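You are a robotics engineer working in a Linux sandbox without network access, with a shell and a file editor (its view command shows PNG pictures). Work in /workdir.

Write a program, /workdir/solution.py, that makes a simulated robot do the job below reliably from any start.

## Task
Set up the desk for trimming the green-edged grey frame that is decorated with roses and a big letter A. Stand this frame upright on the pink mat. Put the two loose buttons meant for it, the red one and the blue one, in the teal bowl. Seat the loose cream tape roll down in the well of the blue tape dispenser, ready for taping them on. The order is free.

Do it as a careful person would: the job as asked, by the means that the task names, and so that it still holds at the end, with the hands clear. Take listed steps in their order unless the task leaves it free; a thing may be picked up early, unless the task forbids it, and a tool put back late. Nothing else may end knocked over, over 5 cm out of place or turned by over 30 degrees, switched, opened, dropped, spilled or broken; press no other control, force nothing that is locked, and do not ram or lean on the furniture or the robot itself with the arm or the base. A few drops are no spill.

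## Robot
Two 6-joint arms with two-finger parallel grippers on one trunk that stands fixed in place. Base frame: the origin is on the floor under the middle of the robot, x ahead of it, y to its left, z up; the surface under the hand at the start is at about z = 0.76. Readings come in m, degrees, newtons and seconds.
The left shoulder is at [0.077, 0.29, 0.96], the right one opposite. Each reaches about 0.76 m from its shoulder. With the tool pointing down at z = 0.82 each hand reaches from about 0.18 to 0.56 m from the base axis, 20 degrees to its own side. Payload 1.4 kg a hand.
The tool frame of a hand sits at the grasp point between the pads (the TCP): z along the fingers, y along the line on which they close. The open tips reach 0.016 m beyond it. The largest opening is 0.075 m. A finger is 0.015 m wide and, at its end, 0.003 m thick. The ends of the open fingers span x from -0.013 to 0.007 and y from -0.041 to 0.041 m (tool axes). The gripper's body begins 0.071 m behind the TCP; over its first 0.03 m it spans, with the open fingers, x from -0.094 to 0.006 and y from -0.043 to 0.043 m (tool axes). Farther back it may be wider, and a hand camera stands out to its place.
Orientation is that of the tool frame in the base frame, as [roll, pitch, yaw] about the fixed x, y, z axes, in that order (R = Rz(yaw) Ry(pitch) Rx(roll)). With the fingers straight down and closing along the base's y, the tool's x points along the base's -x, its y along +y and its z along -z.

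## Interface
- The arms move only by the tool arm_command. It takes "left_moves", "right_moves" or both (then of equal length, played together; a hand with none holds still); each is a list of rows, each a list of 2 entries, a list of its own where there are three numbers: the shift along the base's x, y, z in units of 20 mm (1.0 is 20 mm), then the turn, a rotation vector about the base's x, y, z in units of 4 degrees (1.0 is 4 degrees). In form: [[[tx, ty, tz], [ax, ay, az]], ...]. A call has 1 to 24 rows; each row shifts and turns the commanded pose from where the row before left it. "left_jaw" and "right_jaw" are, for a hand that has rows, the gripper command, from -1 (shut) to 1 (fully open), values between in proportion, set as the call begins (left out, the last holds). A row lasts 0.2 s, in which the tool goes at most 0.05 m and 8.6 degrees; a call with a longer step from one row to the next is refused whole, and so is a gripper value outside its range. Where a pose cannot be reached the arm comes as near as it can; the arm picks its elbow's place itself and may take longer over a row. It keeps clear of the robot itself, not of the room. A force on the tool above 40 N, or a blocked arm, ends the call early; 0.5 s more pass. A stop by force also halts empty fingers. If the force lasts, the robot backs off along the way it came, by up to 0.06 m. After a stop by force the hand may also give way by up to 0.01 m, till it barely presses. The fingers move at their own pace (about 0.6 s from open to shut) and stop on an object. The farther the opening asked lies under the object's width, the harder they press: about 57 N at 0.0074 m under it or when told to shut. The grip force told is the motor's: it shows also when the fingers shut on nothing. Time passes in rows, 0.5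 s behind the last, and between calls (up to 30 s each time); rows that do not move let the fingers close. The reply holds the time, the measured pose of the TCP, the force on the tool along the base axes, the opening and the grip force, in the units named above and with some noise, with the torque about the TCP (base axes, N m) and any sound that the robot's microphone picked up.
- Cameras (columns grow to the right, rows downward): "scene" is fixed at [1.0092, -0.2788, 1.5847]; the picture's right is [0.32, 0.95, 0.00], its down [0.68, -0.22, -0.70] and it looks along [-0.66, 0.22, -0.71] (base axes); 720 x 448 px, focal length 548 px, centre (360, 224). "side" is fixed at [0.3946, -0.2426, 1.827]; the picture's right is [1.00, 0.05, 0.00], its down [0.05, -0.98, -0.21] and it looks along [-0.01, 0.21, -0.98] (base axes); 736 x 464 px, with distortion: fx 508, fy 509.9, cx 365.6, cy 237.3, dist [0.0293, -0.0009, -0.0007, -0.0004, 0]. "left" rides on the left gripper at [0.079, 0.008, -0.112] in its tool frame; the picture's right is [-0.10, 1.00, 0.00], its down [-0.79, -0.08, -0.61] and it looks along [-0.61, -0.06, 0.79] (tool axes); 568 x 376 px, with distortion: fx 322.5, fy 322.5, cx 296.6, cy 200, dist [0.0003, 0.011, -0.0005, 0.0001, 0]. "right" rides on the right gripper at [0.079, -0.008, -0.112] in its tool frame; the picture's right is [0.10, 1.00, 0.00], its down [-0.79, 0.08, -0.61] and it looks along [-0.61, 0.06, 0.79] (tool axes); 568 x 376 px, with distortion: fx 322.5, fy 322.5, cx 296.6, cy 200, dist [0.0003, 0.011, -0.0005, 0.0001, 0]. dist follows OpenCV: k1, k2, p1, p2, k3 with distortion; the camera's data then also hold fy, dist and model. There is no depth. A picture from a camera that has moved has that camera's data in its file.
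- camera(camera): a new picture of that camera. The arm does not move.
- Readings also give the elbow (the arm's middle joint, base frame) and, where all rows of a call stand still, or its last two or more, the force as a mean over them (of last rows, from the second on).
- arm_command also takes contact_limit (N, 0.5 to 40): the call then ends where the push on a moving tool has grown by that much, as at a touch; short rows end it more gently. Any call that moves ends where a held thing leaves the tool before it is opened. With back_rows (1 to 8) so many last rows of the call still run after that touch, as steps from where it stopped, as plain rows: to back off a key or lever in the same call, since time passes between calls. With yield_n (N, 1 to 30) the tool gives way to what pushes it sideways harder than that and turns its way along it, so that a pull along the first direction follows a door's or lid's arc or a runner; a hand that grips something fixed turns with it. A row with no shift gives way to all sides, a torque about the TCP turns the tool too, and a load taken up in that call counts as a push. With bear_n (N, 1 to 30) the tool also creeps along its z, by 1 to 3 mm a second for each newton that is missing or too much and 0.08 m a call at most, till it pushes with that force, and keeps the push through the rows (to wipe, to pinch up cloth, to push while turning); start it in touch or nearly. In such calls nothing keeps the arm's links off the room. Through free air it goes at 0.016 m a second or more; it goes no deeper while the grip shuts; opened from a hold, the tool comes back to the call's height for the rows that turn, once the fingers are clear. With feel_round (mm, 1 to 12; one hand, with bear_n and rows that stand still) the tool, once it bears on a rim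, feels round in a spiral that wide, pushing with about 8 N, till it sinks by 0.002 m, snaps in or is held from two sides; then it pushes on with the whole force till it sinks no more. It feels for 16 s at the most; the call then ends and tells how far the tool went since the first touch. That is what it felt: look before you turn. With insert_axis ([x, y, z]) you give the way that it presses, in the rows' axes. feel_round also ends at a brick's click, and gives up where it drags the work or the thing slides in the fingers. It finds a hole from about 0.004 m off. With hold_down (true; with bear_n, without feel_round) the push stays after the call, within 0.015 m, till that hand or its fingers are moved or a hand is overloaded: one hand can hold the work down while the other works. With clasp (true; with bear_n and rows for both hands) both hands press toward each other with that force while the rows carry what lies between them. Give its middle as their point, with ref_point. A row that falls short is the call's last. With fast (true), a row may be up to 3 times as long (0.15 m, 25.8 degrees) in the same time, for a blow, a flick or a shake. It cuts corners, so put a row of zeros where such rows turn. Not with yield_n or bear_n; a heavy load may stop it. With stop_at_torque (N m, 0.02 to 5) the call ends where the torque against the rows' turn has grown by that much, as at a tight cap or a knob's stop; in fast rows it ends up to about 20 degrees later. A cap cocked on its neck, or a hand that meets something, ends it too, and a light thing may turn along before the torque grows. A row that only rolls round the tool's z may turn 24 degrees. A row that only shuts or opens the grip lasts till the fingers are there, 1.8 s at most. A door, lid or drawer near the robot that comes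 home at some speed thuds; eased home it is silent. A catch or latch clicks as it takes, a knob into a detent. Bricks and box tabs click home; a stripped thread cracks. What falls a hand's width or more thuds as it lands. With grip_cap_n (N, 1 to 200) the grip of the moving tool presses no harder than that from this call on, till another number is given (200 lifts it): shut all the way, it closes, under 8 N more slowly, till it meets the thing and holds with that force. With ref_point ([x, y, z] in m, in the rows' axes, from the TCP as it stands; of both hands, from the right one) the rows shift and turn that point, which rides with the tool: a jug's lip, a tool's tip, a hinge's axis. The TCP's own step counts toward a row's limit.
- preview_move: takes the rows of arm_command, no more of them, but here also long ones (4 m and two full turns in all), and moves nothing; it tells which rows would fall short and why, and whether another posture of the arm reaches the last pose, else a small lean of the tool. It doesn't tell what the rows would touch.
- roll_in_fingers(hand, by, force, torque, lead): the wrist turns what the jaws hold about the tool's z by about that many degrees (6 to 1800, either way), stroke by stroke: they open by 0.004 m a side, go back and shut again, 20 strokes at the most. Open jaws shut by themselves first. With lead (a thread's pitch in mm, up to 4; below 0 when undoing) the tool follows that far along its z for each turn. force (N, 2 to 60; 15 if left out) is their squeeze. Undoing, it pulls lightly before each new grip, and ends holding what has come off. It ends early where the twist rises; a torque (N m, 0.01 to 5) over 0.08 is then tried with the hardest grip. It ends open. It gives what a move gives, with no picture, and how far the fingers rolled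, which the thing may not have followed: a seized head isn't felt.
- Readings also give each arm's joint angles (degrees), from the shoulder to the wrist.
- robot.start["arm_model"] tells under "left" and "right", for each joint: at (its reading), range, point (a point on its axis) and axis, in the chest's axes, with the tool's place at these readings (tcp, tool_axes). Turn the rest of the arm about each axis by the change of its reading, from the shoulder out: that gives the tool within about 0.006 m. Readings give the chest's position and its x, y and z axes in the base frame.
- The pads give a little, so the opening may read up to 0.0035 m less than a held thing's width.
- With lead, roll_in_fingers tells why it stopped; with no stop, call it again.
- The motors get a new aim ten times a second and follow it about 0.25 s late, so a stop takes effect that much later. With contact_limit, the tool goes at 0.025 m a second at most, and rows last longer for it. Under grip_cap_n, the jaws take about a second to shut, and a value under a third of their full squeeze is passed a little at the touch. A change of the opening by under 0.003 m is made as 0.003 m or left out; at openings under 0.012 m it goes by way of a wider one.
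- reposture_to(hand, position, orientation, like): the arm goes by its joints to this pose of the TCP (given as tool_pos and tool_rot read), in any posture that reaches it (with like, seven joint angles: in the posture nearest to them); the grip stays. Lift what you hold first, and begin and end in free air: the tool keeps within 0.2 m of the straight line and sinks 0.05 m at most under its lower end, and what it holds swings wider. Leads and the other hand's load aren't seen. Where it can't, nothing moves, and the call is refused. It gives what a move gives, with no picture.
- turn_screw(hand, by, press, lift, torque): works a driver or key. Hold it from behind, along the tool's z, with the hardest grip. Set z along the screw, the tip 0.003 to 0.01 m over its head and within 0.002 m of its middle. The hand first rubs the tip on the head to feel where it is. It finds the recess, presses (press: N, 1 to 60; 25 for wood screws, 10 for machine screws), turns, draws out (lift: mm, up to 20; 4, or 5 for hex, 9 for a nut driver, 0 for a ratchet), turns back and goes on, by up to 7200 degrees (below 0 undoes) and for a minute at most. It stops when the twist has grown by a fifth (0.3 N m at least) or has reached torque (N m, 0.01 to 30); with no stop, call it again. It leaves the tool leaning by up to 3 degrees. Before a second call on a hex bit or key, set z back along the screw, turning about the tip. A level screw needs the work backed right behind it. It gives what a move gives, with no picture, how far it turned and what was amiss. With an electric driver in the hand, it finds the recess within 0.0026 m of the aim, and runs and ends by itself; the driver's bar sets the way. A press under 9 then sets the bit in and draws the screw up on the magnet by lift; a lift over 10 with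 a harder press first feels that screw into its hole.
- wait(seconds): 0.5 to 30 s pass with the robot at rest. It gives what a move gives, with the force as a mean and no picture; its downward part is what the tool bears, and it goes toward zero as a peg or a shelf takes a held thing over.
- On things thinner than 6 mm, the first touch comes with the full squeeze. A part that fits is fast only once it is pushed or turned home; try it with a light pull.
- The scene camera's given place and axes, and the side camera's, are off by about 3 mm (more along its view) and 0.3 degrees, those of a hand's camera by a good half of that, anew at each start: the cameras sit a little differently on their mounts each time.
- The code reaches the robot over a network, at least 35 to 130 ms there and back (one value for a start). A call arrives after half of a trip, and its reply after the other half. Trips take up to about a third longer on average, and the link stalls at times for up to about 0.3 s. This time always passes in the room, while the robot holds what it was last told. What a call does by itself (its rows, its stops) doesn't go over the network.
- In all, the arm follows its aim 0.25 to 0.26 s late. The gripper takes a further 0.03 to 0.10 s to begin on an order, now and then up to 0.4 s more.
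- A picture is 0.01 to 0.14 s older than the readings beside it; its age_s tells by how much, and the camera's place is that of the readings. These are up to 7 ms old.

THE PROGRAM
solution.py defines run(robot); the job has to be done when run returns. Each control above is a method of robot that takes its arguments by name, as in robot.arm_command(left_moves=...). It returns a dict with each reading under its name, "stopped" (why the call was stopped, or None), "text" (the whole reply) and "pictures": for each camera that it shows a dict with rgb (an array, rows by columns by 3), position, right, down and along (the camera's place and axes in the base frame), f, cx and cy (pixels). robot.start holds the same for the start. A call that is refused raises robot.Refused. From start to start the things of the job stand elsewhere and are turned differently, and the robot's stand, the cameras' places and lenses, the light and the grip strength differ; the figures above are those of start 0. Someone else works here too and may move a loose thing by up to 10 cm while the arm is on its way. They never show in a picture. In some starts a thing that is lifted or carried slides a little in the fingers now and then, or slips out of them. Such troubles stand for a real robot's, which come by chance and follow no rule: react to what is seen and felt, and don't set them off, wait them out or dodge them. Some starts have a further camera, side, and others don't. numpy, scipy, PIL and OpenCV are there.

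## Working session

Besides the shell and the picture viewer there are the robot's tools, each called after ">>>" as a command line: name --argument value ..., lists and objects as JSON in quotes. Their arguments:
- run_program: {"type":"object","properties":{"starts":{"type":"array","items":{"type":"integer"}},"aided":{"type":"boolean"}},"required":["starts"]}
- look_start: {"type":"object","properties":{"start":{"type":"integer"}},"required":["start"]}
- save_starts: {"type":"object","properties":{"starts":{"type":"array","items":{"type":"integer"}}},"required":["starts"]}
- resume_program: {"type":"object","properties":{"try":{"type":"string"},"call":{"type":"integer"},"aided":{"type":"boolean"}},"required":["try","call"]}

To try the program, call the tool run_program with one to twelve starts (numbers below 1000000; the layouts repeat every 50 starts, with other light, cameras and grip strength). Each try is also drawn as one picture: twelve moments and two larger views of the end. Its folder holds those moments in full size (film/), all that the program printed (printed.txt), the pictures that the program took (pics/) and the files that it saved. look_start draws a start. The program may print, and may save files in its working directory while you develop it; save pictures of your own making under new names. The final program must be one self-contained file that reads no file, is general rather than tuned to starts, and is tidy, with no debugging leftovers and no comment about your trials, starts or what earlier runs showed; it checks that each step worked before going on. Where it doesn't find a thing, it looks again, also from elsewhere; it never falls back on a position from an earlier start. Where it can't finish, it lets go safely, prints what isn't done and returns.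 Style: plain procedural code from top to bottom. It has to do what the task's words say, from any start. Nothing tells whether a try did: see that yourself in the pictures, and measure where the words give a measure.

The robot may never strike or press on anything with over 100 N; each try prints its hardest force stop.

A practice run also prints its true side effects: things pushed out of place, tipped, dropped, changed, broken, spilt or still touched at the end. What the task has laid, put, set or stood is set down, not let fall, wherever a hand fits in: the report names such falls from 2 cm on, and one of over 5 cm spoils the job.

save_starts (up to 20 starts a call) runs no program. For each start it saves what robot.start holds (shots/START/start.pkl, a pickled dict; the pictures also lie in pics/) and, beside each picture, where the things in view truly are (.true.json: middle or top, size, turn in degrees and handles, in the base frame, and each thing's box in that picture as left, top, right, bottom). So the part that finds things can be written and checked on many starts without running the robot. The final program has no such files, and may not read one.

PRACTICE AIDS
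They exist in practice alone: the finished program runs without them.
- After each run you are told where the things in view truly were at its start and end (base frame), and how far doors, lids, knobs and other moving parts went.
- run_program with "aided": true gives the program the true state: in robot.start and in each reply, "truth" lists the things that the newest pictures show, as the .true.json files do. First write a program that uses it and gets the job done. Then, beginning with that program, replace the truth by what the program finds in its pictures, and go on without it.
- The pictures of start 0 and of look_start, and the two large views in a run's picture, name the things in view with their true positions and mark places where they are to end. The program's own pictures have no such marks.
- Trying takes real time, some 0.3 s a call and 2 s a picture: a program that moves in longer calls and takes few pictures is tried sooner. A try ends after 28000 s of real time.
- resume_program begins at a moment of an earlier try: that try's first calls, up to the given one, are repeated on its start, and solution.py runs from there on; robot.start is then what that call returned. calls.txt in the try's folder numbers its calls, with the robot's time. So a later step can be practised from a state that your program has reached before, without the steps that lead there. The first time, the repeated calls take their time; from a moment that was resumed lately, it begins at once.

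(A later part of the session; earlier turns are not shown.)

```bash
cd /workdir/dev; cat src/p5.py
```

```text
# ---------------------------------------------------------------- keeping clear

STAND = np.vstack([block(span(0.04, 0.16, 0.02), span(-0.44, 0.44, 0.02), [0.82, 0.855]),
                   block([0.02, 0.06, 0.1], [-0.34, -0.3, -0.26, 0.26, 0.3, 0.34], span(0.87, 1.0, 0.02)),
                   block([-0.02], [-0.02, 0.02], span(0.87, 1.5, 0.02))])
FINGER_BALLS = 26


def arm_balls(hand, q, opening):
    """Centres and radii of balls that cover the gripper and the forearm."""
    finger = [(0.003, 0.001, 0.011, 0.005), (-0.004, 0.001, 0.011, 0.005), (0.001, 0.003, 0, 0.007),
              (-0.01, 0.003, 0, 0.007), (0, 0.006, -0.017, 0.01), (-0.02, 0.006, -0.017, 0.01)]
    finger += [(x, 0.01, -0.038, 0.013) for x in (-0.002, -0.022, -0.042)]
    finger += [(x, 0.014, -0.063, 0.017) for x in (-0.004, -0.03, -0.055, -0.08)]
    balls = [(x, side * (opening / 2 + y), z, r) for x, y, z, r in finger for side in (-1, 1)]
    balls += [(x, y, -0.08, 0.026) for x in (-0.077, -0.044, -0.011) for y in (-0.028, 0, 0.028)]
    balls += [(-0.044, 0, z, 0.046) for z in (-0.12, -0.16, -0.2)]
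    balls += [(0.087, 0.008 * SIDE[hand], -0.124, 0.022), (0.055, 0, -0.14, 0.018), (0.02, 0, -0.155, 0.018)]
    balls = np.array(balls)
    _, elbow, wrist = chain(hand, q + arms[hand]["error"][:6])
    forearm = elbow[..., None, :] + np.linspace(0, 1, 5)[:, None] * (wrist - elbow)[..., None, :]
    return np.concatenate([carry(true_pose(hand, q), balls[:, :3]), forearm], -2), np.r_[balls[:, 3], [0.055] * 5]


def obstacles(hand, *ignored, other_at=PARK):
    centres, radii = arm_balls(OTHER[hand], other_at, 0.075)
    shell = centres[:, None] + radii[:, None, None] * np.vstack([np.eye(3), -np.eye(3)])
    parts = [STAND, state["clutter"], state["unsure"], shell.reshape(-1, 3)] + [body(name) for name in things if name not in ignored]
    return cKDTree(np.vstack(parts))


def clearance(hand, q, opening, tree, load=None, touching=False):
    """The least distance from the arm, and from the points that it carries, to the desk and the obstacles."""
    centres, radii = arm_balls(hand, q, opening)
    if load is not None:
        centres, radii = np.concatenate([centres, carry(true_pose(hand, q), load)], -2), np.r_[radii, np.zeros(len(load))]
    height = centres[..., 2] - DESK + 0.03 * touching * (np.arange(len(radii)) < FINGER_BALLS)
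    return (np.minimum(tree.query(centres, distance_upper_bound=0.1)[0], height) - radii).min(-1).clip(max=0.045)


def elbow_room(hand, q):
    """From 0 to 1: how wide a berth the low parts of the arm give the clutter, whose thin parts may be unseen."""
    centres, radii = arm_balls(hand, q, 0.04)
    above = np.maximum(centres[..., 2] - radii - DESK - 0.18, 0)
    return ramp((room(state["aside"], centres) - radii + 3 * above).min(-1), -0.03, 0.1)


def travel(hand, goal, speed=0.16):
    """Go to the joint readings goal by a short way that keeps clear. False if there is none, or on a stop."""
    name, grip = state["held"].get(hand, (None, None))
    if margin(goal) < -1 or (name and not holding(hand)):
        return False
    tree, start = obstacles(hand, name, other_at=joints(OTHER[hand])), joints(hand)
    load = None if name is None else carry(grip, MODELS[name]["body"][::1 + len(MODELS[name]["body"]) // 150])
    ends = clearance(hand, np.array([start, goal]), gap(hand), tree, load)
    for count, wildness in [(1, 0.0), (70, 1.0), (150, 2.0), (300, 3.0)]:
        size = wildness * rng.uniform(0.15, 1, (count, 1, 1))
        inner = start + np.sort(rng.uniform(0, 1, (count, 2, 1)), 1) * (goal - start)
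        inner += size * (rng.normal(size=(count, 2, 6)) * [6, 6, 8, 9, 7, 7] + [0, -12, 0, 6, 0, 0])
        corners = np.concatenate([np.tile(start, (count, 1, 1)), inner.clip(LOW + 2, HIGH - 2), np.tile(goal, (count, 1, 1))], 1)
        ways = np.concatenate([np.linspace(corners[:, k], corners[:, k + 1], 13, axis=1) for k in range(3)], 1)
        places = true_pose(hand, ways)[..., :3, 3]
        steps = np.linalg.norm(np.diff(places, axis=1, prepend=places[:, :1]), axis=-1)
        steps += 0.002 * np.abs(np.diff(ways, axis=1, prepend=ways[:, :1])).max(-1)
        gone, free = steps.cumsum(1), clearance(hand, ways, gap(hand), tree, load)
        wanted = np.minimum(ends[0] + 0.1 * gone, ends[1] + 0.1 * (gone[:, -1:] - gone)) - 0.004
        safe = (free >= np.minimum(wanted, 0.03 - 0.006 * wildness)).all(1)
        crowding = 1 - elbow_room(hand, ways)
        height = 0 if name is None else 8 * (places[..., 2] - places[:, [0, -1], 2].max(1, keepdims=True)).clip(0)
        cost = (steps * (1 + 6 * ramp(free, 0.03, 0) ** 2 + 2 * crowding + height)).sum(1)
        if safe.any() and (wildness or crowding.max() < crowding[0, [0, -1]].max() + 0.2):
            arrived = follow(hand, corners[np.argmin(np.where(safe, cost, np.inf)), 1:], speed)
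            if name is None and np.abs(arms[hand]["aim"] - arms[hand]["drag"] - joints(hand)).max() > 1.5:
                arms[hand]["aim"] = joints(hand) + arms[hand]["drag"]
            return arrived
    return False


# ---------------------------------------------------------------- choosing grasps and places

DOWN = turn(Y, 180.0)
OPENING = {"frame": 0.058, "roll": 0.048, "red button": 0.04, "blue button": 0.04}
WIDTH = {"frame": (0.006, 0.032), "roll": (0.0145, 0.022), "red button": (0.014, 0.025), "blue button": (0.014, 0.025)}
HOME = {"frame": None, "roll": "dispenser", "red button": "bowl", "blue button": "bowl"}
TIPS = block([-0.004, 0.007], [0.0], [0.016])
BACK = shift(-0.055 * Z)
RELEASE = 0.047


def lift(name):
    return shift((0.03 if name == "frame" else 0.05) * Z)


def tips_at(height, yaw, tilt):
    """Tool poses, tilted about the closing line, with the low part of the finger ends at a height over the origin."""
    T = turn(Z, yaw) @ DOWN @ turn(Y, tilt) @ shift(0.004 * np.tanh(tilt / 36)[:, None] * X - TIPS.mean(0))
    return shift((height - carry(T, TIPS)[..., 2].min(-1))[:, None] * Z) @ T


def grasps(name):
    """Tool poses, in the thing's axes, at which it can be held, and what each costs."""
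    if name == "frame":
        table = np.array([(x, lean, flip) for lean in range(-90, 91, 15) for x in (-0.045, 0.053) for flip in (-90, 90)
                          if abs(lean) <= 15 or lean * x < 0], float)
        x, lean, flip = table.T
        T = BOARD @ shift(np.stack([x, 0.154 + 0 * x, 0.006 + 0 * x], 1)) @ turn(Z, lean) @ turn(X, 90.0) @ turn(Z, flip + 90)
        return T, 0.15 * (x > 0) + 0.3 * (lean / 90) ** 2
    if name == "roll":
        yaw, tilt = block([-90.0, 90.0], span(-60, 50, 10)).T
        return tips_at(ROLL_RADIUS + 0.01, yaw, tilt), 0.4 * (tilt / 45) ** 2 + 0.3 * (tilt / 45) ** 4
    tilt = span(-36, 36, 12)
    return tips_at(0.0, 0.0, tilt), 1.5 * (tilt / 45) ** 2


def berth(name, T):
    """How far, up to 0.06 m, the thing at the poses T would keep from the clutter and the other things."""
    tree = cKDTree(np.vstack([state["clutter"]] + [body(other) for other in things if other != name]))
    points = MODELS[name]["body"]
    points = points[(points[:, 2] < 0.03) | (np.arange(len(points)) % 7 == 0)]
    return tree.query(carry(T, points), distance_upper_bound=0.06)[0].min(-1).clip(max=0.06)


def goals(name):
    """Poses at which the thing is to be let go, and what each costs."""
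    if name == "frame":
        middle = PLAN[state["mat"] > 0].mean(0)
        spots_on_mat = PLAN[::2, ::2][state["mat"][::2, ::2] > 0.045]
        T = shift(spots_on_mat[:, None] + 0.002 * Z) @ turn(Z, span(0, 350, 10))
        T = T[room(state["mat"], carry(T, FEET)).min(-1) > 0.007]
        edge, free = room(state["mat"], carry(T, FEET)).min(-1), berth(name, T)
        costs = 2 * (ramp(edge, 0.022, 0.005) ** 2 + ramp(free, 0.028, 0.01) ** 2 + np.linalg.norm(T[:, :3, 3] - middle, axis=1))
        return T[free > 0.012], costs[free > 0.012]
    if name == "roll":
        return things["dispenser"] @ shift((RELEASE - ROLL_RADIUS) * Z) @ turn(Z, np.array([-90.0, 90.0])), np.zeros(2)
    yaws, heights = span(0, 345, 15), [0.016, 0.025]
    yaw, heading, tilt, height = np.vstack([block(yaws, [0], [0], heights), block(yaws, yaws[::2], [16, 32, 46], heights)]).T
    T = things["bowl"] @ shift(height[:, None] * Z) @ turn(Z, heading) @ turn(X, tilt) @ turn(Z, yaw - heading)
    return T, 0.4 * (tilt / 32) ** 2 + 100 * (height - heights[0])


def stations(name, T):
    """The tool at the thing, lifted with it, and drawn back from it."""
    return np.stack([T, lift(name) @ T, T @ BACK], -3)


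def ease(hand, name, T):
    """How well the joints reach the stations of the tool poses T: at most 1, and very low where they don't."""
    spare = margin(joints_for(hand, stations(name, T))).min(-1)
    return np.where(spare > 1.5, ramp(spare, 0, 16) - 0.5 * (1 + T[..., 2, 2]), -99)


def space(hand, name, T, opening, tree):
    """How well the arm keeps clear at the stations of the reachable tool poses T."""
    q = joints_for(hand, stations(name, T))
    free = clearance(hand, q, opening, tree, touching=True).min(-1)
    return np.where(free > 0.002, 1.5 * ramp(free, 0, 0.02) + 1.5 * elbow_room(hand, q[:, 0]), -99)


def best_places(hand, name, holds, places, costs):
    """For each hold (a tool pose in the thing's axes) the best of the places, and its score."""
    scores = np.array([ease(hand, name, places @ hold) - costs for hold in holds])
    order = np.argsort(-scores + rng.uniform(0, 0.15, scores.shape), axis=1)[:, :max(16, 300 // len(holds))]
    scores = np.take_along_axis(scores, order, 1)
    able = scores > -50
    tree = obstacles(hand, name, "dispenser" if name == "roll" else None)
    scores[able] += space(hand, name, (places[order] @ holds[:, None])[able], WIDTH[name][1] + 0.008, tree)
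    return places[order[np.arange(len(holds)), scores.argmax(1)]], scores.max(1)


def sources(name):
    """Poses as from which the thing can be taken, and what each costs.

    Frame and roll turn a little to meet fingers that close askew. The roll and the buttons are the same all round.
    """
    if "button" in name:
        return things[name] @ turn(Z, span(0, 345, 15)), np.zeros(24)
    if name == "frame":
        pivot, (yaw, lean, spin) = shift(0.048 * Y), block(span(-24, 24, 12), [0], [0]).T
    elif not resting_on(name):
        pivot, (yaw, lean, spin) = shift(0.04 * Z), block(span(-30, 30, 15), span(-24, 24, 12), span(-45, 45, 15)).T
    else:
        pivot, (yaw, lean, spin) = np.eye(4), np.zeros((3, 1))
    spun = shift(ROLL_RADIUS * Z) @ turn(X, spin) @ shift(-ROLL_RADIUS * Z)
    T = things[name] @ pivot @ turn(Z, yaw) @ turn(Y, lean) @ inverse(pivot) @ spun
    return T, np.abs(yaw) / 15 + np.abs(lean) / 10 + 0.4 * (spin / 45) ** 2


def plan_move(name, places, costs):
    """The best hand, grasp and place for moving a thing to one of the places, or None."""
    holds, hold_costs = grasps(name)
    starts, start_costs = sources(name)
    plans = []
    for hand in SIDE:
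        T = starts[:, None] @ holds
        scores = ease(hand, name, T) - hold_costs - start_costs[:, None]
        scores += 0.3 * min(state["setbacks"].count(name), 3) * rng.uniform(-1, 1, scores.shape)
        able = scores > -50
        scores[able] += space(hand, name, T[able], OPENING[name], obstacles(hand, name, resting_on(name)))
        picks = np.nonzero(scores.max(0) > -50)[0]
        if len(picks) and len(places):
            for k, place, score in zip(picks, *best_places(hand, name, holds[picks], places, costs)):
                start = scores[:, k].argmax()
                plans.append({"name": name, "hand": hand, "hold": holds[k], "place": place, "score": score + scores[start, k],
                              "skew": inverse(things[name]) @ starts[start]})
    return best_plan([plan for plan in plans if plan["score"] > -50])


def best_plan(plans):
    return max(plans, key=lambda plan: plan["score"], default=None)


def resting_on(name):
    return "dispenser" if name == "roll" and things[name][2, 3] > DESK + 0.006 else None


def free_places(name):
    """Poses on the bare desk at which the thing could be set down, and what each costs."""
    T = standing(*block(span(0.265, 0.615, 0.035), span(-0.32, 0.36, 0.04), span(0, 330, 30)).T)
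    T = T[(room(state["desk"], T[:, :3, 3]) > 0.08) & (room(state["mat"], T[:, :3, 3]) == 0)]
    free = berth(name, T)
    costs = 2 * np.linalg.norm(T[:, :3, 3] - things[name][:3, 3], axis=1) - 0.7 * ramp(free, 0.03, 0.06)
    return T[free > 0.03], costs[free > 0.03]


def stopovers(name):
    """Free places from which one of the hands could take the thing to its goal."""
    T, free_costs = free_places(name)
    holds, hold_costs = grasps(name)
    places, costs = goals(name)
    onward = np.full(len(T), -99.0)
    for hand in SIDE if len(places) and len(T) else ():
        for hold, score in zip(holds, best_places(hand, name, holds, places, costs)[1] - hold_costs):
            if score > -50:
                onward = np.maximum(onward, ease(hand, name, T @ hold) + score)
    return T[onward > -50], (free_costs - onward)[onward > -50]
```

```bash
cd /workdir/dev; cat src/p6.py
```

```text
# ---------------------------------------------------------------- keeping track of the things

SURVEY = np.array([[-24.0, -10, 97, 75, 56, 108], [42, 10, 72, 82, 100, 30], [36, -28, 109, 74, 117, -96]])
LIKELY, SURE = 0.85, 1.1


def note(*words):
    pass


def fit_here(name, pictures):
    return refine(MODELS[name], pictures, things[name], [0.004, 0.004, 0, 0, 0, 0.05 * (len(MODELS[name]["yaws"]) > 1)])


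def fit_on_desk(name, pictures, around, reach):
    """The best fit on the free desk. Chance likenesses of a button are common, so its fits count for less."""
    taken = np.vstack([state["clutter"]] + [body(other) for other in things if other != name])
    T, score = search(MODELS[name], pictures, around, reach, taken[taken[:, 2] < DESK + 0.024], keep=3 if reach[0] < 0.2 else 6)
    return T, score - 0.25 * ("button" in name)


def fit_at_home(name, pictures):
    """The best fit of a button in the bowl, or of the roll seated in the dispenser or caught higher up in it."""
    if name != "roll":
        return search(MODELS[name], pictures, things["bowl"][:2, 3], (0.024, 0.024), rest=shift(0.007 * Z))
    under = things["dispenser"] @ turn(Z, 90.0) @ shift(-ROLL_RADIUS * Z)
    caught, score = refine(MODELS["roll"], pictures, under @ shift(BRINK * Z), [0.001, 0.004, 0.002, 0, 0, 0.02])
    return best_of([refine(SEATED_ROLL, pictures, under @ shift(SEAT * Z), [0.001, 0.001, 0.0005, 0, 0, 0.01]),
                    (caught, score + 0.2)])


def done(name):
    if name not in things or HOME[name] not in [None, *things]:
        return False
    T = things[name]
    if name == "frame":
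        return "mat" in state and T[2, 2] > 0.95 and room(state["mat"], carry(T, FEET * 0.9)).min() > 0
    place = carry(inverse(things[HOME[name]]) @ T, np.array([ROLL_RADIUS * Z]))[0]
    if name == "roll":
        return np.hypot(*place[:2]) < 0.006 and place[2] < SEAT + 0.008
    return np.hypot(*place[:2]) < 0.036


def put_away(name):
    return HOME.get(name) is not None and done(name)


def lose(name):
    """Forget a thing. Till the next survey the arms keep off the place under where it last was."""
    points = body(name)
    state["unsure"] = np.vstack([state["unsure"], points + (DESK - points[:, 2].min()) * Z])
    del things[name]


def find(name, pictures):
    """Look for a thing all over the desk, at its goal and at its last place. Forget it if it is nowhere."""
    fits = [fit_on_desk(name, pictures, *([(0.53, 0.0), (0.36, 0.52)] if state["mapped"] else [(0.47, 0.0), (0.32, 0.52)]))]
    if HOME.get(name) in things:
        T, score = fit_at_home(name, pictures)
        fits.append((T, score + (0.35 if done(name) else -0.3)))
    if name in things and not put_away(name):
        T, score = fit_here(name, pictures)
        fits.append((T, score + 0.2))
    things[name], score = best_of(fits)
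    note("find", name, things[name], [fit[1] for fit in fits])
    if score < SURE:
        del things[name]


def refit(name, pictures, close=True):
    """Follow a thing with new pictures. False if they show it neither at its place nor near it.

    Unless they are close views, they only tell whether someone has moved it.
    """
    here = there = fit_here(name, pictures)
    if here[1] < (1.45 if close else SURE):
        there = fit_on_desk(name, pictures, things[name][:2, 3], (0.125, 0.125))
    moved = there[1] > max(SURE, here[1] + (0.15 if close else 0.4))
    if close or moved or here[1] < SURE:
        note("refit", name, (there if moved else here)[0], [here[1], there[1]], moved)
    if moved or (close and here[1] > LIKELY):
        things[name] = (there if moved else here)[0]
    return moved or here[1] > LIKELY


def moved_since(before):
    return any(np.abs(carry(before[name], MODELS[name]["body"]) - body(name)).max() > 0.015 for name in before if name in things)


def watch(fixed, *busy):
    """Check with the fixed cameras' pictures whether the things at rest are where they were."""
    for name in things:
        in_view = judge(MODELS[name], fixed, things[name][None])[1] > 0.4
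        if in_view and name not in busy and not put_away(name) and not resting_on(name):
            refit(name, fixed, close=False)


def park(hand):
    return np.abs(joints(hand) - PARK).max() < 3 or travel(hand, PARK, 0.2)


def map_grain():
    """Take the scene camera's view of the desk as the map, and lay the side camera's onto it."""
    scene = look("scene")
    state["fixed"]["scene"] = scene["pose"]
    add_to_map(scene)
    if "side" in state["robot"].start["pictures"]:
        side = look("side")
        if register(side, np.array([0.006] * 3 + [0.01] * 3)) is not None:
            state["fixed"]["side"] = side["pose"]
            add_to_map(side)


def survey(wander=0.0):
    """Look the desk over with all cameras, and find everything anew."""
    first, pictures = not state["fixed"], []
    for hand in SIDE:
        park(hand)
    if first:
        map_grain()
        for hand in SIDE:
            pictures.append(unpack(state["robot"].start["pictures"][hand]))
            place_hand_picture(hand, pictures[-1])
    for hand in SIDE:
        for q in SURVEY + wander * rng.normal(size=SURVEY.shape) * [12, 4, 4, 2, 8, 15]:
            if travel(hand, q.clip(LOW + 4, HIGH - 4), 0.2):
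                pictures.append(look(hand))
        park(hand)
    pictures = [picture for picture in pictures if picture["placed"]]
    for picture in pictures if first else ():
        add_to_map(picture)
    pictures += fixed_views()
    state["unsure"] = NOTHING
    if not state["mapped"]:
        state["clutter"] = NOTHING
    for name in MODELS:
        find(name, pictures)
    if things and not state["mapped"]:
        state["mapped"] = map_desk(pictures) and len(things) == len(MODELS)


# ---------------------------------------------------------------- taking and placing

def holding(hand):
    return hand in state["held"] and WIDTH[state["held"][hand][0]][0] < gap(hand) < WIDTH[state["held"][hand][0]][1]


def close_view(hand):
    """A picture from the hand once the arm has come to rest, which takes longer when it is stretched."""
    send(hand, np.tile(arms[hand]["aim"], (5 if joints(hand)[2] < 50 else 1, 1)))
    return look(hand)


def approach(plan):
    """Bring the open fingers round the thing. False if the plan no longer holds."""
    name, hand, before = plan["name"], plan["hand"], dict(things)

    def target():
        return things[name] @ plan["skew"] @ plan["hold"]

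    def as_planned(fixed):
        if not refit(name, [close_view(hand)] + (fixed if name == "frame" else [])):
            lose(name)
        return name in things and not moved_since(before)

    set_fingers(hand, OPENING[name])
    if not travel(hand, joints_for(hand, target() @ BACK)):
        return False
    fixed = fixed_views()
    watch(fixed, name)
    if not as_planned(fixed):
        return False
    hover = shift(0.009 * (name != "frame") * Z)
    for _ in range(3):
        if not (slide(hand, hover @ target() @ shift(-0.028 * Z), exact=False) and slide(hand, hover @ target(), 0.04)):
            return False
        if not as_planned(fixed_views() if name == "frame" else []):
            return False
        if name == "frame":
            return trim(hand, target(), 0.003)
        trim(hand, hover @ target(), 0.002 if name == "roll" else 0.0015)
        height = sink(hand, target(), 0.0 if name == "roll" else 0.007)
        miss = (inverse(target()) @ tool(hand))[:3, 3]
        note("down", height, miss)
        if abs(miss[0]) < 0.004 and (abs(height) < 0.004 if name == "roll" else height < 0.0055):
            return True
    return False


def regauge(hand, pictures):
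    """Measure how the frame or the roll sits in the fingers, where it may have slid."""
    name, grip = state["held"][hand]
    T = pictures[0]["pose"] @ inverse(arms[hand]["mount"])
    sway = [0.04, 0.04, 0.04] if name == "frame" else [0.015, 0, 0.015]
    firm = refine(MODELS[name], pictures, T @ grip, np.r_[0.0007, 0.0015, 0.0007, sway], T)
    slid = refine(MODELS[name], pictures, T @ grip, np.r_[0.006, 0.0015, 0.006, sway * np.array([1, 3, 1])], T)
    fit, score = slid if slid[1] > firm[1] + 0.08 else firm
    note("regauge", name, fit, [firm[1], slid[1]], untwist(inverse(T) @ fit @ inverse(grip)))
    if score > 0.7:
        state["held"][hand] = name, inverse(T) @ fit
    return score > 0.7


def take(plan):
    name, hand = plan["name"], plan["hand"]
    if not approach(plan):
        return False
    set_fingers(hand, 0.0, 2, grip_cap_n=200)
    grip = inverse(tool(hand)) @ things[name] @ plan["skew"]
    state["held"][hand] = name, shift(-(grip @ plan["hold"])[1, 3] * Y) @ grip
    note("took", name, hand)
    return holding(hand) and slide(hand, lift(name) @ tool(hand), 0.06) and holding(hand)


def tool_for(hand, place):
    return place @ inverse(state["held"][hand][1])


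def new_place(plan, places, costs):
    """Give the plan the best of the places for the thing as it is held now. False if none will do."""
    if not len(places):
        return False
    hold = inverse(state["held"][plan["hand"]][1])
    (plan["place"],), (score,) = best_places(plan["hand"], plan["name"], hold[None], places, costs)
    return score > -50


def bring(plan):
    """Carry the held thing over its place, choosing a new one if things were moved meanwhile. Gives views from there."""
    name, hand = plan["name"], plan["hand"]
    home = HOME[name] if plan["final"] else None
    for _ in range(3):
        before = {other: things[other] for other in things if other != name}
        over = lift(name) @ plan["place"]
        ways = [joints_for(hand, T) for T in (tool_for(hand, over), over @ plan["hold"])]
        if not any(travel(hand, q, 0.13) for q in ways) or not holding(hand):
            return None
        pictures = [close_view(hand)] + fixed_views()
        held = carry(tool(hand) @ state["held"][hand][1], MODELS[name]["body"])
        unhidden = [without(picture, held) for picture in pictures]
        watch(unhidden[1:], name, home)
        if home and not refit(home, unhidden[:1] if home == "dispenser" else unhidden):
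            if not refit(home, unhidden[1:], close=False) or not moved_since(before):
                lose(home)
                return None
        if not moved_since(before):
            if home:
                plan["place"] = things[home] @ inverse(before[home]) @ plan["place"]
            return pictures
        if not new_place(plan, *(goals(name) if plan["final"] else free_places(name))):
            return None
    return None


def back_off(hand):
    for away in (tool(hand) @ BACK, tool(hand) @ shift(-0.035 * Z), shift(0.04 * Z) @ tool(hand)):
        if margin(line(hand, tool(hand), away)).min() > -3:
            return slide(hand, away, exact=False)
    return False


def let_go(hand, opening):
    """Open the fingers and draw them back along their length. Where they are hemmed in, open them a little higher."""
    name, grip = state["held"].pop(hand)
    for _ in range(4):
        things[name] = tool(hand) @ grip
        set_fingers(hand, opening, 2)
        if gap(hand) > opening - 0.005:
            break
        set_fingers(hand, 0.0, 2)
        slide(hand, shift(0.006 * Z) @ tool(hand))
    back_off(hand)


def set_down(plan):
    """Stand the held thing on the desk or the mat."""
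    name, hand = plan["name"], plan["hand"]
    pictures = bring(plan)
    if not pictures:
        return False
    if "button" not in name:
        regauge(hand, pictures)
    place = plan["place"]
    trim(hand, tool_for(hand, shift(0.014 * Z) @ place), 0.003)
    height = sink(hand, tool_for(hand, place), 0.004)
    note("down", height)
    if not holding(hand) or height > 0.016:
        return False
    let_go(hand, OPENING[name])
    T = things[name]
    things[name] = shift((place[2, 3] - DESK) * Z) @ standing(T[0, 3], T[1, 3], np.degrees(np.arctan2(T[1, 0], T[0, 0])))
    if not refit(name, [close_view(hand)] + fixed_views()):
        lose(name)
    return name in things


def drop_in_bowl(plan):
    name, hand = plan["name"], plan["hand"]
    if not bring(plan):
        return False
    trim(hand, tool_for(hand, shift(0.035 * Z) @ plan["place"]), 0.003)
    height = sink(hand, tool_for(hand, plan["place"]))
    note("down", height)
    if not holding(hand) or height > 0.012:
        return False
    let_go(hand, gap(hand) + 0.011)
    things[name], score = fit_at_home(name, [close_view(hand)] + fixed_views())
    note("in bowl", name, things[name], [score])
    if score < LIKELY:
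        lose(name)
    return name in things


def axle(hand):
    """Where the middle of the held roll lies in the dispenser's axes."""
    return carry(inverse(things["dispenser"]) @ tool(hand) @ state["held"][hand][1], np.array([ROLL_RADIUS * Z]))[0]


def feel_in(plan, aim):
    """Lower the roll into the well, aiming a little off by aim. True if its axle ends in the slots or on their brink.

    The fingers' ends stay over the walls. Where the roll brushes the tape that lies out to the cutter, it only goes down.
    """
    hand = plan["hand"]
    middle = carry(state["held"][hand][1], np.array([ROLL_RADIUS * Z]))[0]

    def lower_to(height, gain=0.8):
        steer(hand, carry(things["dispenser"], np.array([[*aim, height]]))[0], middle, gain)
        note("step", axle(hand))

    trim(hand, tool_for(hand, shift((0.1 - RELEASE) * Z) @ plan["place"]), 0.003)
    for upper, lower in ((0.094, 0.087), (0.079, 0.071)):
        lower_to(upper)
        lower_to(lower)
        if lower < 0.08 and axle(hand)[2] > 0.077:
            return False
        for _ in range(4):
            close_view(hand)
            if np.hypot(*axle(hand)[:2] - aim) < 0.0012:
                break
            lower_to(axle(hand)[2])
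        note("near", axle(hand))
    tips = carry(tool(hand), TIPS)[:, 2].min() - DESK - axle(hand)[2]
    depth = np.clip(WALL_TOP + 0.005 - tips, RELEASE, WALL_TOP)
    lower_to(0.062, 0.5)
    if abs(axle(hand)[2] - BRINK) > 0.002:
        lower_to(max(depth, 0.053), 0.0)
    if abs(axle(hand)[2] - BRINK) > 0.002:
        lower_to(max(depth, axle(hand)[2] - 0.007), 0.0)
    note("down", axle(hand), tips)
    return axle(hand)[2] < WALL_TOP or (axle(hand)[2] < BRINK + 0.0035 and abs(axle(hand)[0] + 0.0003) < 0.0023)


def settle(hand):
    """Ease the grip so that the axle drops home. If one of its ends hangs on a wall, nudge the roll to either side."""
    across = things["dispenser"][:3, 1]
    centred = shift(-axle(hand)[1] * across) @ tool(hand)
    set_fingers(hand, ROLL_WIDTH + 0.006, 2)
    for side in np.sign(axle(hand)[1]) * np.array([-1, 1]):
        things["roll"], score = fit_at_home("roll", [close_view(hand)])
        note("loose", "roll", things["roll"], [score])
        if done("roll") or not slide(hand, shift(0.0055 * side * across) @ centred, 0.02, exact=False):
            break


def seat_roll(plan):
    hand = plan["hand"]
    for aim in np.array([(-1, 0), (-1.3, 1.2), (-1, -1.2), (-1.3, 0), (-1, 2.2), (-1.3, -2.2)]) / 1000:
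        pictures = bring(plan)
        if not pictures:
            return False
        regauge(hand, pictures)
        if feel_in(plan, aim) and holding(hand):
            settle(hand)
            let_go(hand, 0.036)
            things["roll"], score = fit_at_home("roll", [close_view(hand)] + fixed_views())
            note("seated", "roll", things["roll"], [score])
            if score < SURE:
                lose("roll")
            return done("roll")
        note("blocked", axle(hand))
        slide(hand, shift((0.1 - axle(hand)[2]) * Z) @ tool(hand), exact=False)
    return False


def free_hand(plan):
    """After a setback: set down what the hand still holds, open it and draw it back."""
    name, hand = plan["name"], plan["hand"]
    plan = dict(plan, final=False)
    for _ in range(2):
        if holding(hand):
            things[name] = tool(hand) @ state["held"][hand][1]
            if new_place(plan, *free_places(name)):
                set_down(plan)
    if holding(hand):
        held = carry(tool(hand) @ state["held"][hand][1], MODELS[name]["body"])
        sink(hand, shift((DESK - held[:, 2].min()) * Z) @ tool(hand))
    if hand in state["held"]:
        let_go(hand, OPENING[name])
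        lose(name)
    elif tool(hand)[2, 3] < DESK + 0.2:
        back_off(hand)


# ---------------------------------------------------------------- the job

JOBS = {"roll": "the tape roll is not seated in the dispenser", "frame": "the frame does not stand on the mat",
        "red button": "the red button is not in the bowl", "blue button": "the blue button is not in the bowl"}


def next_plan(names):
    """An easy move of one of the things to its goal, else the best move there is, perhaps to a stopover."""
    plans = []
    for name in names:
        plan = plan_move(name, *goals(name))
        if plan and plan["score"] > 5:
            return dict(plan, final=True)
        plans += [dict(plan, final=True)] if plan else []
    for name in names:
        made = state["stopovers"].count(name)
        plan = plan_move(name, *stopovers(name)) if made < 4 else None
        plans += [dict(plan, final=False, score=plan["score"] / 2 - 1 - made)] if plan else []
    return best_plan(plans)


def carry_out(plan):
    if not park(OTHER[plan["hand"]]) or not take(plan):
        return False
    if not plan["final"]:
        state["stopovers"].append(plan["name"])
    if plan["name"] == "frame" or not plan["final"]:
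        return set_down(plan)
    return seat_roll(plan) if plan["name"] == "roll" else drop_in_bowl(plan)


def begin(robot):
    things.clear()
    state.clear()
    state.update(robot=robot, reply=robot.start, fixed={}, held={}, setbacks=[], stopovers=[], mapped=False,
                 clutter=NOTHING, unsure=NOTHING, aside=np.ones(PLAN.shape[:2]))
    state["map"], state["weight"] = np.zeros((2,) + GRID.shape[:2], np.float32)
    for hand in SIDE:
        read = pose(Rotation.from_euler("xyz", robot.start[hand + "_tool_rot"], degrees=True).as_matrix(),
                    robot.start[hand + "_tool_pos"])
        arms[hand] = {"aim": joints(hand), "drag": np.zeros(6), "seen_at": joints(hand), "error": np.zeros(18),
                      "doubt": np.diag(ERROR_SPREAD**2),
                      "mount": inverse(read) @ unpack(robot.start["pictures"][hand])["pose"]}


def run(robot):
    begin(robot)
    surveys = 0
    for _ in range(30):
        open_jobs = [name for name in JOBS if not done(name)]
        plan = None
        if len(things) == len(MODELS) or surveys > 1:
            plan = next_plan([name for name in open_jobs if name in things and HOME[name] in [None, *things] and "mat" in state])
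        if plan:
            note("plan", plan)
            surveys = 0
            if not carry_out(plan):
                note("setback")
                state["setbacks"].append(plan["name"])
                free_hand(plan)
        elif surveys < (3 if open_jobs else 1):
            survey(wander=float(surveys > 0))
            surveys += 1
        else:
            break
    for hand in SIDE:
        park(hand)
    left = [JOBS[name] for name in JOBS if not done(name)]
    print("Not done: " + "; ".join(left) + "." if left else "Done.")
```

```bash
cd /workdir/dev; cat hooks.py wrapper.py build.py show.sh; ls ../runs | wc -l; ls ../runs | tail -30
```

```text
from lib import *
def install(g):
    np=g['np']; state=g['state']; things=g['things']
    def tru(name):
        T=state['robot'].truth
        if not T: return None
        k={'frame':'decorated letter frame','bowl':'bead bowl','roll':'tape roll','dispenser':'tape dispenser'}.get(name,'button')
        return [t for t in T if t['name']==k]
    def fmt(name,T):
        c={'roll':[0,0,0.0255],'dispenser':[-0.007,0,0.028],'frame':[0,0,0.069],'bowl':[0,0,0.023]}.get(name,[0,0,0.002]); P=T[:3,:3]@c+T[:3,3]; yaw=np.degrees(np.arctan2(T[1,0],T[0,0]))
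        s=f'{(P*1e3).round(1)} yaw {yaw:.0f}'; t=tru(name)
        if t:
            t=min(t,key=lambda t:np.linalg.norm(P-t['centre'])); a=(yaw-t['yaw']-90*(name=='dispenser')+90)%180-90
            s+=f" err {((P-t['centre'])*1e3).round(1)}"+('' if 'b' in name else f' {a:.1f}')
        return s
    def note(tag,*a):
        if tag=='plan': p=a[0]; say('PLAN',p['name'],p['hand'],'final' if p['final'] else 'STOPOVER',f"{p['score']:.1f}",'place',p['place'][:3,3],'skew',np.degrees(g['untwist'](p['skew'])[3:]).round(),'q',g['joints_for'](p['hand'],things[p['name']]@p['skew']@p['hold']).round(),g['joints_for'](p['hand'],p['place']@p['hold']).round())
        elif len(a)>2 and np.shape(a[1])==(4,4): say(tag,a[0],fmt(a[0],a[1]),np.round(a[2],2),*[(np.asarray(x)*1e3).round(1) if isinstance(x,np.ndarray) else x for x in a[3:]])
        elif tag in ('near','down','blocked','step') and isinstance(a[0],np.ndarray) and tru('roll') and tru('dispenser'):
            D=tru('dispenser')[0]; t=g['turn'](g['Z'],-D['yaw']-90.0)[:3,:3]@(np.array(tru('roll')[0]['centre'])-D['centre'])-[0.007,0,-0.028]
            say(('  ' if tag=='step' else '')+tag,*[(np.asarray(x)*1e3).round(1) for x in a],'true',(t*1e3).round(1),'strip',[t.get('foot_top_z') for t in state['robot'].truth if t['name']=='tape strip'])
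        else: say(tag,*[(np.asarray(x)*1e3).round(1) if isinstance(x,(np.ndarray,float)) else x for x in a])
    g['note']=note
    look0=g['look']
    def look(c):
        p=look0(c)
        if c in g['SIDE']: say(f"  pic#{getattr(state['robot'],'i',0) if isinstance(state['robot'],Replay) else len(state['robot'].log)}",c[0],'' if p['placed'] else 'UNPLACED',f"q={p['quality']:.2f} a={p['area']*1e4:.0f} chi={p.get('chi',-1):.0f}",(p.get('miss',np.zeros(6))*[1e3,1e3,1e3,57,57,57]).round(1))
        return p
    g['look']=look
    travel0=g['travel']
    def travel(*a,**k):
        ok=travel0(*a,**k)
        if not ok: say('TRAVEL FAILED',a)
        return ok
    g['travel']=travel
PARTS=['p1','p2','p3','p4','p5','p6']
def dev_run(robot):
    g={}; load_parts(g,PARTS); install(g); robot=Rec(robot); open('source.py','w').write(source(PARTS)); t=time.process_time()
    try: g['run'](robot)
    finally: robot.dump(); say('cpu',time.process_time()-t)
import sys; sys.path.insert(0,'/workdir/dev')
from hooks import dev_run
def run(robot): dev_run(robot)
"""build the self-contained solution from the parts"""
from lib import *
import re
s=source(['p1','p2','p3','p4','p5','p6'])
s=s.replace('def note(*words):\n    pass\n\n\n','')
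s=s.replace('    if close or moved or here[1] < SURE:\n        note(','        note(')
s=re.sub(r'^ *note\(.*\n','',s,flags=re.M)
s=re.sub(r'^.*# dev\n','',s,flags=re.M)
assert 'note(' not in s
compile(s,'s','exec')
open('/workdir/dev/final.py','w').write(s); print(len(s.splitlines()),'lines')
#!/bin/bash
# show.sh run [pattern-from] [pattern-to]
sed -e 's/stopped in row/STOP/; s/ (left hand)//; s/ (right hand)//; s/right_jaw/jaw/; s/left_jaw/jaw/; s/.grip_cap_n.: 200, //' /workdir/runs/$1/say.txt | sed -n "/${2:-.}/,/${3:-ZZZ}/p" | cut -c1-${W:-150}
70
019_start3
019_start4
019_start7
019_start9
020_start16
020_start17
021_start18
021_start19
021_start20
021_start21
021_start22
021_start24
021_start25
021_start26
021_start27
021_start28
021_start29
021_start31
022_start32
022_start33
022_start34
022_start35
022_start36
022_start39
022_start58
022_start61
022_start67
022_start73
022_start80
022_start88
```

```bash
cd /workdir/dev; ./show.sh 022_start36 PLAN | grep -v '^  step' | cut -c1-150 | head -120
```

```text
PLAN roll left final 8.0 place [ 0.404 -0.006  0.781] skew [0. 0. 0.] q [ 28.  21. 119.  35.  82. -45.] [40. 52. 63. 60. 95. 38.]
  #23 t=66.8 l n=1 {'jaw': 0.28} [0.2311, 0.5038, 1.1293] F [0.7, 0.8, 1.6] gap 0.0479 0.0  
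  #24 t=72.2 l n=24  [0.338, 0.1748, 0.8696] F [0.5, 1.1, 0.7] gap 0.0479 0.1  
  #25 t=73.2 l n=2  [0.3334, 0.1705, 0.8646] F [1.0, 0.0, 1.3] gap 0.0479 0.1  
  #28 t=74.3 l n=1  [0.3333, 0.1705, 0.8645] F [1.2, 0.3, 1.4] gap 0.0479 0.0  
  pic#29 l  q=0.68 a=629 chi=4 [0.9 3.5 0.4 0.  0.1 0.2]
refit roll [333.1 165.1 785.5] yaw 18 err [-2.9  4.1  0.5] -0.8 [1.81 1.81] False
  #30 t=76.2 l n=5  [0.3362, 0.1655, 0.8462] F [0.5, 0.8, 1.7] gap 0.0479 0.0  
  #31 t=78.1 l n=7  [0.3364, 0.1588, 0.8205] F [-1.5, 0.4, 2.3] gap 0.0479 0.1  
  #32 t=78.9 l n=1  [0.3364, 0.1588, 0.8205] F [0.5, 0.3, 2.0] gap 0.0479 0.1  
  pic#33 l  q=0.60 a=411 chi=4 [-0.9 -0.8  0.9  0.5 -0.2  0. ]
refit roll [332.5 165.  785.5] yaw 18 err [-3.5  4.   0.5] -0.7 [1.47 1.47] False
  #34 t=80.8 l n=5  [0.3358, 0.1609, 0.8105] F [-1.8, -0.7, 1.3] gap 0.0479 0.1  
down -0.5 [ 1.8 -1.5  0.2]
  #35 t=82.1 l n=2 {'jaw': -1.0} [0.3371, 0.1604, 0.8107] F [-0.5, -0.3, 2.2] gap 0.018 53.0  
took roll left
  #36 t=84.5 l n=9  [0.3365, 0.1607, 0.8606] F [0.2, 0.4, -2.9] gap 0.018 53.0  
  #37 t=90.0 l n=20  [0.4075, -0.0064, 0.8802] F [-5.4, 4.4, -1.4] gap 0.018 53.1  
  #38 t=90.8 l n=1  [0.4075, -0.0064, 0.8802] F [-5.3, 5.4, -1.3] gap 0.018 53.0  
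  pic#39 l  q=0.88 a=1257 chi=2 [ 0.5  0.1 -2.5  0.  -0.   0. ]
refit blue button [ 198.7 -100.7  762. ] yaw 0 err [-3.3  4.3  0. ] [0.98 0.73] False
refit dispenser [396.4  -6.5 788. ] yaw -1 err [-3.6  3.5  0. ] -1.1 [1.28 0.84] False
regauge roll [401.1  -6.1 852.2] yaw 89 err [-2.9  3.9 -0.8] -0.8 [1.05 1.05] [  1.3  -0.8  -1.1 -11.9  -0.   13.6]
  #42 t=93.7 l n=6  [0.4106, -0.0065, 0.8896] F [1.0, -1.8, 0.2] gap 0.018 52.4  
  #43 t=95.3 l n=5  [0.4102, -0.0062, 0.8806] F [4.9, -4.5, 0.1] gap 0.018 53.2  
  #44 t=96.6 l n=4  [0.409, -0.0066, 0.877] F [-1.7, -0.2, 0.1] gap 0.018 52.9  
  #45 t=97.4 l n=1  [0.409, -0.0066, 0.877] F [-1.4, 0.6, -0.6] gap 0.018 53.3  
  pic#46 l  q=0.88 a=1200 chi=6 [-1.5 -1.1 -0.7  0.1 -0.1 -0.2]
  #47 t=99.0 l n=4  [0.4095, -0.0054, 0.8773] F [-3.8, 2.5, -1.7] gap 0.018 53.5  
  #48 t=99.8 l n=1  [0.4096, -0.0054, 0.8773] F [-2.8, 2.1, -1.3] gap 0.018 53.2  
  pic#49 l  q=0.88 a=1220 chi=1 [-0.5 -0.5 -0.2 -0.   0.  -0.1]
  #50 t=101.4 l n=4  [0.4105, -0.0045, 0.8774] F [4.7, -4.9, 1.1] gap 0.018 53.5  
  #51 t=102.2 l n=1  [0.4102, -0.0048, 0.8772] F [1.3, -2.0, 0.9] gap 0.018 53.0  
  pic#52 l  q=0.88 a=1232 chi=0 [ 0.3  0.1 -0.2 -0.   0.1 -0. ]
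near [-1.2  0.2 88.9] true [-1.  0. 90.] strip [[0.816, 0.816]]
  #53 t=104.1 l n=5  [0.4109, -0.0059, 0.8679] F [1.9, -1.8, 1.5] gap 0.018 52.9  
  #54 t=105.6 l n=5  [0.4096, -0.0053, 0.8571] F [-0.5, 0.6, 1.2] gap 0.018 52.6  
  #55 t=106.4 l n=1  [0.4096, -0.0052, 0.8571] F [-0.4, 0.2, 0.3] gap 0.018 53.5  
  pic#56 l  q=0.88 a=1045 chi=0 [ 0.3  0.4  0.1 -0.1 -0.  -0.1]
near [-0.6  0.6 70. ] true [-1.  0. 71.] strip [[0.816, 0.816]]
  #57 t=108.2 l n=5  [0.4082, -0.0043, 0.8457] F [0.3, -0.3, 1.5] gap 0.018 53.3  
down [-2.5  1.  58.2] 8.6 true [-3.  0. 59.] strip [[0.809, 0.816]]
  #58 t=109.3 l n=2 {'jaw': -0.33333333333333326} [0.4075, -0.0042, 0.8432] F [0.9, -0.6, 0.7] gap 0.0252 0.1  
  #59 t=110.1 l n=1  [0.4075, -0.0041, 0.8432] F [0.6, -1.2, 1.2] gap 0.0252 0.2  
  pic#60 l  q=0.86 a=820 chi=0 [-0.3 -0.2 -0.1  0.  -0.  -0.1]
loose roll [402.   -5.3 796.8] yaw 90 err [-6.   4.7  1.8] -0.3 [1.46]
  #61 t=111.5 l n=2 {'jaw': -0.040000000000000036} [0.4076, -0.004, 0.8431] F [-1.0, -0.1, 1.6] gap 0.036 0.1  
  #62 t=114.1 l n=10  [0.3969, -0.0017, 0.8946] F [1.2, -0.2, -2.5] gap 0.036 0.0  
  #63 t=114.8 l n=1  [0.3969, -0.0017, 0.8947] F [0.0, 0.1, -1.4] gap 0.036 0.0  
  pic#64 l  q=0.87 a=1274 chi=3 [ 1.1  0.1 -0.7  0.2 -0.   0.2]
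seated roll [404.4  -6.1 795.6] yaw 90 err [-3.6  3.9  0.6] -0.4 [1.88]
PLAN frame left final 6.4 place [0.604 0.108 0.762] skew [0. 0. 0.] q [-54.   1. 136.  56.  43. -49.] [ 31.  36.  90.  23. 126.  99.]
  #67 t=116.4 l n=1 {'jaw': 0.5466666666666669} [0.3969, -0.0019, 0.8949] F [0.7, -0.4, -2.2] gap 0.0581 0.1  
  #68 t=121.9 l n=24  [0.2051, 0.3992, 0.9223] F [0.9, 0.1, 1.8] gap 0.0581 0.0  
  #71 t=122.9 l n=1  [0.2051, 0.3991, 0.9222] F [1.1, -0.6, 0.8] gap 0.0581 0.0  
  pic#72 l  q=0.56 a=563 chi=6 [-2.4 -1.6 -4.5  0.1 -0.5 -0.1]
refit frame [273.  337.7 829. ] yaw 3 err [-2.   4.7  1. ] 1.0 [1.59 1.59] False
  #73 t=125.1 l n=7  [0.2189, 0.3847, 0.9049] F [-0.8, 3.8, -0.1] gap 0.0581 0.0  
  #74 t=127.1 l n=7  [0.2363, 0.3709, 0.8866] F [0.1, 3.0, -0.8] gap 0.0581 0.0  
  #77 t=127.9 l n=1  [0.2363, 0.3709, 0.8866] F [-0.2, 4.4, -0.2] gap 0.0581 0.1  
  pic#78 l  q=0.56 a=442 chi=1 [-0.7 -0.2 -1.3 -0.  -0.2  0.2]
refit frame [271.9 338.9 829. ] yaw 4 err [-3.1  5.9  1. ] 1.6 [1.48 1.48] False
  #79 t=129.7 l n=2 {'jaw': -1.0} [0.2368, 0.3705, 0.8868] F [-0.4, 3.0, 0.4] gap 0.0119 52.9  
took frame left
  #80 t=131.4 l n=6  [0.2349, 0.3712, 0.9131] F [0.3, -0.3, -3.6] gap 0.0116 53.1  
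  #81 t=137.3 l n=24  [0.538, 0.1128, 0.9688] F [0.3, 0.3, -0.6] gap 0.0112 52.9  
  #82 t=138.8 l n=5  [0.5467, 0.083, 0.907] F [-3.4, 2.5, 1.8] gap 0.0112 53.3  
  #83 t=139.6 l n=1  [0.5467, 0.083, 0.9069] F [-2.4, 2.1, 0.1] gap 0.0112 53.4  
  pic#84 l  q=0.60 a=664 chi=5 [ 1.3 -1.6 -0.2 -0.1  0.6  0. ]
regauge frame [603.4  95.9 838.2] yaw 67 err [-4.6  2.9  2.2] -2.0 [0.87 1.25] [12.8  1.7 12.2  0.5 56.1 18.9]
  #87 t=142.4 l n=7  [0.5441, 0.0871, 0.902] F [4.3, -2.2, -0.5] gap 0.0112 53.2  
  #88 t=143.9 l n=5  [0.542, 0.0913, 0.9066] F [3.3, -1.6, -3.6] gap 0.0112 53.3  
  #89 t=145.9 l n=7  [0.5428, 0.09, 0.9002] F [-0.9, 0.6, 0.2] gap 0.0112 52.5  
  #90 t=147.4 l n=5  [0.5468, 0.0873, 0.8979] F [-1.1, 0.4, 2.4] gap 0.0112 52.6  
  #91 t=148.8 l n=4  [0.5483, 0.0882, 0.8956] F [1.9, -1.9, 2.0] gap 0.0112 53.1  
down 1.0
  #92 t=150.1 l n=2 {'jaw': 0.5466666666666669} [0.5477, 0.0886, 0.8946] F [0.8, 0.5, 0.9] gap 0.0575 0.1  
  #93 t=152.7 l n=10  [0.5084, 0.0715, 0.9261] F [2.2, -2.0, -1.3] gap 0.0575 0.1  
  #94 t=153.4 l n=1  [0.5084, 0.0715, 0.9261] F [2.9, -1.2, -2.2] gap 0.0575 0.1  
  pic#95 l  q=0.63 a=641 chi=2 [ 0.7 -1.4 -0.8  0.1  0.1  0.1]
refit frame [610.5 105.4 831. ] yaw 73 err [-3.5  3.4  1. ] 1.0 [1.21 1.23] False
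PLAN red button left final 6.9 place [ 0.357 -0.165  0.776] skew [0. 0. 0.] q [ 24.  39. 100.  32.  94.  22.] [56. 58. 63. 33. 87. -5.]
  #98 t=155.5 l n=1 {'jaw': 0.06666666666666665} [0.5057, 0.0725, 0.9254] F [0.9, 0.6, -2.1] gap 0.0394 0.0  
  #99 t=160.2 l n=20  [0.4009, 0.1377, 0.8301] F [0.0, -1.1, 2.6] gap 0.0394 0.0  
  #102 t=161.3 l n=1  [0.4008, 0.1376, 0.8302] F [1.2, -1.3, 1.6] gap 0.0394 0.1  
  pic#103 l  q=0.70 a=549 chi=2 [-1.7 -0.2 -0.7 -0.1 -0.2 -0.2]
refit red button [411.  139.7 762. ] yaw 0 err [-2.   4.7  0. ] [1.1  1.13] False
  #104 t=163.3 l n=6  [0.4091, 0.1375, 0.8124] F [-3.8, 1.1, 1.0] gap 0.0394 0.0  
  #105 t=165.3 l n=7  [0.4123, 0.1395, 0.7845] F [-2.4, 0.9, 1.9] gap 0.0394 0.0  
  #106 t=166.0 l n=1  [0.4123, 0.1395, 0.7845] F [-3.1, 0.3, 0.6] gap 0.0394 0.0  
  pic#107 l  q=0.74 a=348 chi=1 [-0.4 -0.7 -0.7  0.  -0.2 -0.1]
refit red button [406.7 138.2 762. ] yaw 0 err [-6.3  3.2  0. ] [1.27 1.2 ] False
  #108 t=167.7 l n=4  [0.4124, 0.1365, 0.7848] F [-0.9, -0.7, 1.7] gap 0.0394 0.0  
  #109 t=169.2 l n=5  [0.4127, 0.1344, 0.7762] F [0.4, -0.5, 1.4] gap 0.0394 0.0  
  #110 t=170.6 l n=4  [0.4137, 0.1361, 0.7755] F [3.5, -2.3, 5.1] gap 0.0394 0.1  
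down -2.0 [-2.  -0.2  2.5]
  #111 t=171.7 l n=2 {'jaw': -1.0} [0.4132, 0.1395, 0.7752] F [2.3, -1.5, 6.0] gap 0.0201 52.8  
took red button left
  #112 t=174.1 l n=9  [0.4131, 0.1388, 0.8198] F [1.1, 0.1, -1.9] gap 0.0201 52.7  
  #113 t=178.6 l n=18  [0.3634, -0.1613, 0.8398] F [-4.1, 7.1, 0.4] gap 0.0201 52.5  
  #114 t=179.4 l n=1  [0.3634, -0.1613, 0.8398] F [-4.3, 6.4, 0.3] gap 0.0201 52.5  
  pic#115 l  q=0.85 a=843 chi=8 [ 1.4  3.5 -0.5  0.2 -0.1  0.3]
refit bowl [ 358.5 -164.8  783. ] yaw 0 err [-3.5  3.2  0. ] [1.93 1.93] False
  #118 t=181.6 l n=5  [0.3642, -0.1667, 0.8257] F [3.3, -6.6, 1.3] gap 0.0201 53.3  
  #119 t=183.1 l n=5  [0.3648, -0.1671, 0.8176] F [0.5, -0.1, 1.2] gap 0.0201 53.2  
  #120 t=184.7 l n=5  [0.3628, -0.1656, 0.8077] F [-0.3, -0.9, 1.8] gap 0.0201 53.2  
  #121 t=186.2 l n=5  [0.363, -0.1656, 0.7984] F [-0.1, -0.4, 1.8] gap 0.0201 52.6  
  #122 t=187.6 l n=4  [0.3621, -0.1641, 0.787] F [-5.0, 8.1, 1.3] gap 0.0201 52.0  
down -4.8
  #123 t=189.1 l n=2 {'jaw': -0.17066666666666663} [0.363, -0.165, 0.7873] F [-3.3, 6.2, 0.6] gap 0.0313 0.0  
  #124 t=191.7 l n=10  [0.3507, -0.1432, 0.8347] F [3.9, -6.0, -0.9] gap 0.0313 0.1  
  #125 t=192.4 l n=1  [0.3507, -0.1432, 0.8347] F [3.3, -4.9, -0.8] gap 0.0313 0.0  
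  pic#126 l  q=0.86 a=798 chi=1 [-0.8  0.4 -0.1  0.1  0.  -0.1]
in bowl red button [ 358.7 -165.8  769. ] yaw 0 err [-4.3  5.2  0. ] [1.53]
PLAN blue button right final 7.0 place [ 0.359 -0.165  0.776] skew [0. 0. 0.] q [ 45.  22. 131.  31.  92.  43.] [ 30.  33. 108.  43.  92. -61.]
  #129 t=198.8 l n=24  [0.2357, 0.5, 1.1299] F [2.3, -1.0, -0.9] gap 0.0313 0.0  
  #130 t=199.7 l n=2  [0.2296, 0.5032, 1.1298] F [0.4, -0.5, -3.4] gap 0.0313 0.1  
  #131 t=200.7 r n=1 {'jaw': 0.06666666666666665} [0.2315, -0.5044, 1.1305] F [-0.1, -0.6, 0.0] gap 0.0401 0.0  
  #132 t=205.6 r n=22  [0.21, -0.1174, 0.8295] F [0.4, 0.2, 2.5] gap 0.0401 0.1  
  #135 t=206.7 r n=1  [0.2095, -0.1173, 0.8295] F [0.1, -0.6, 1.8] gap 0.0401 0.1  
```

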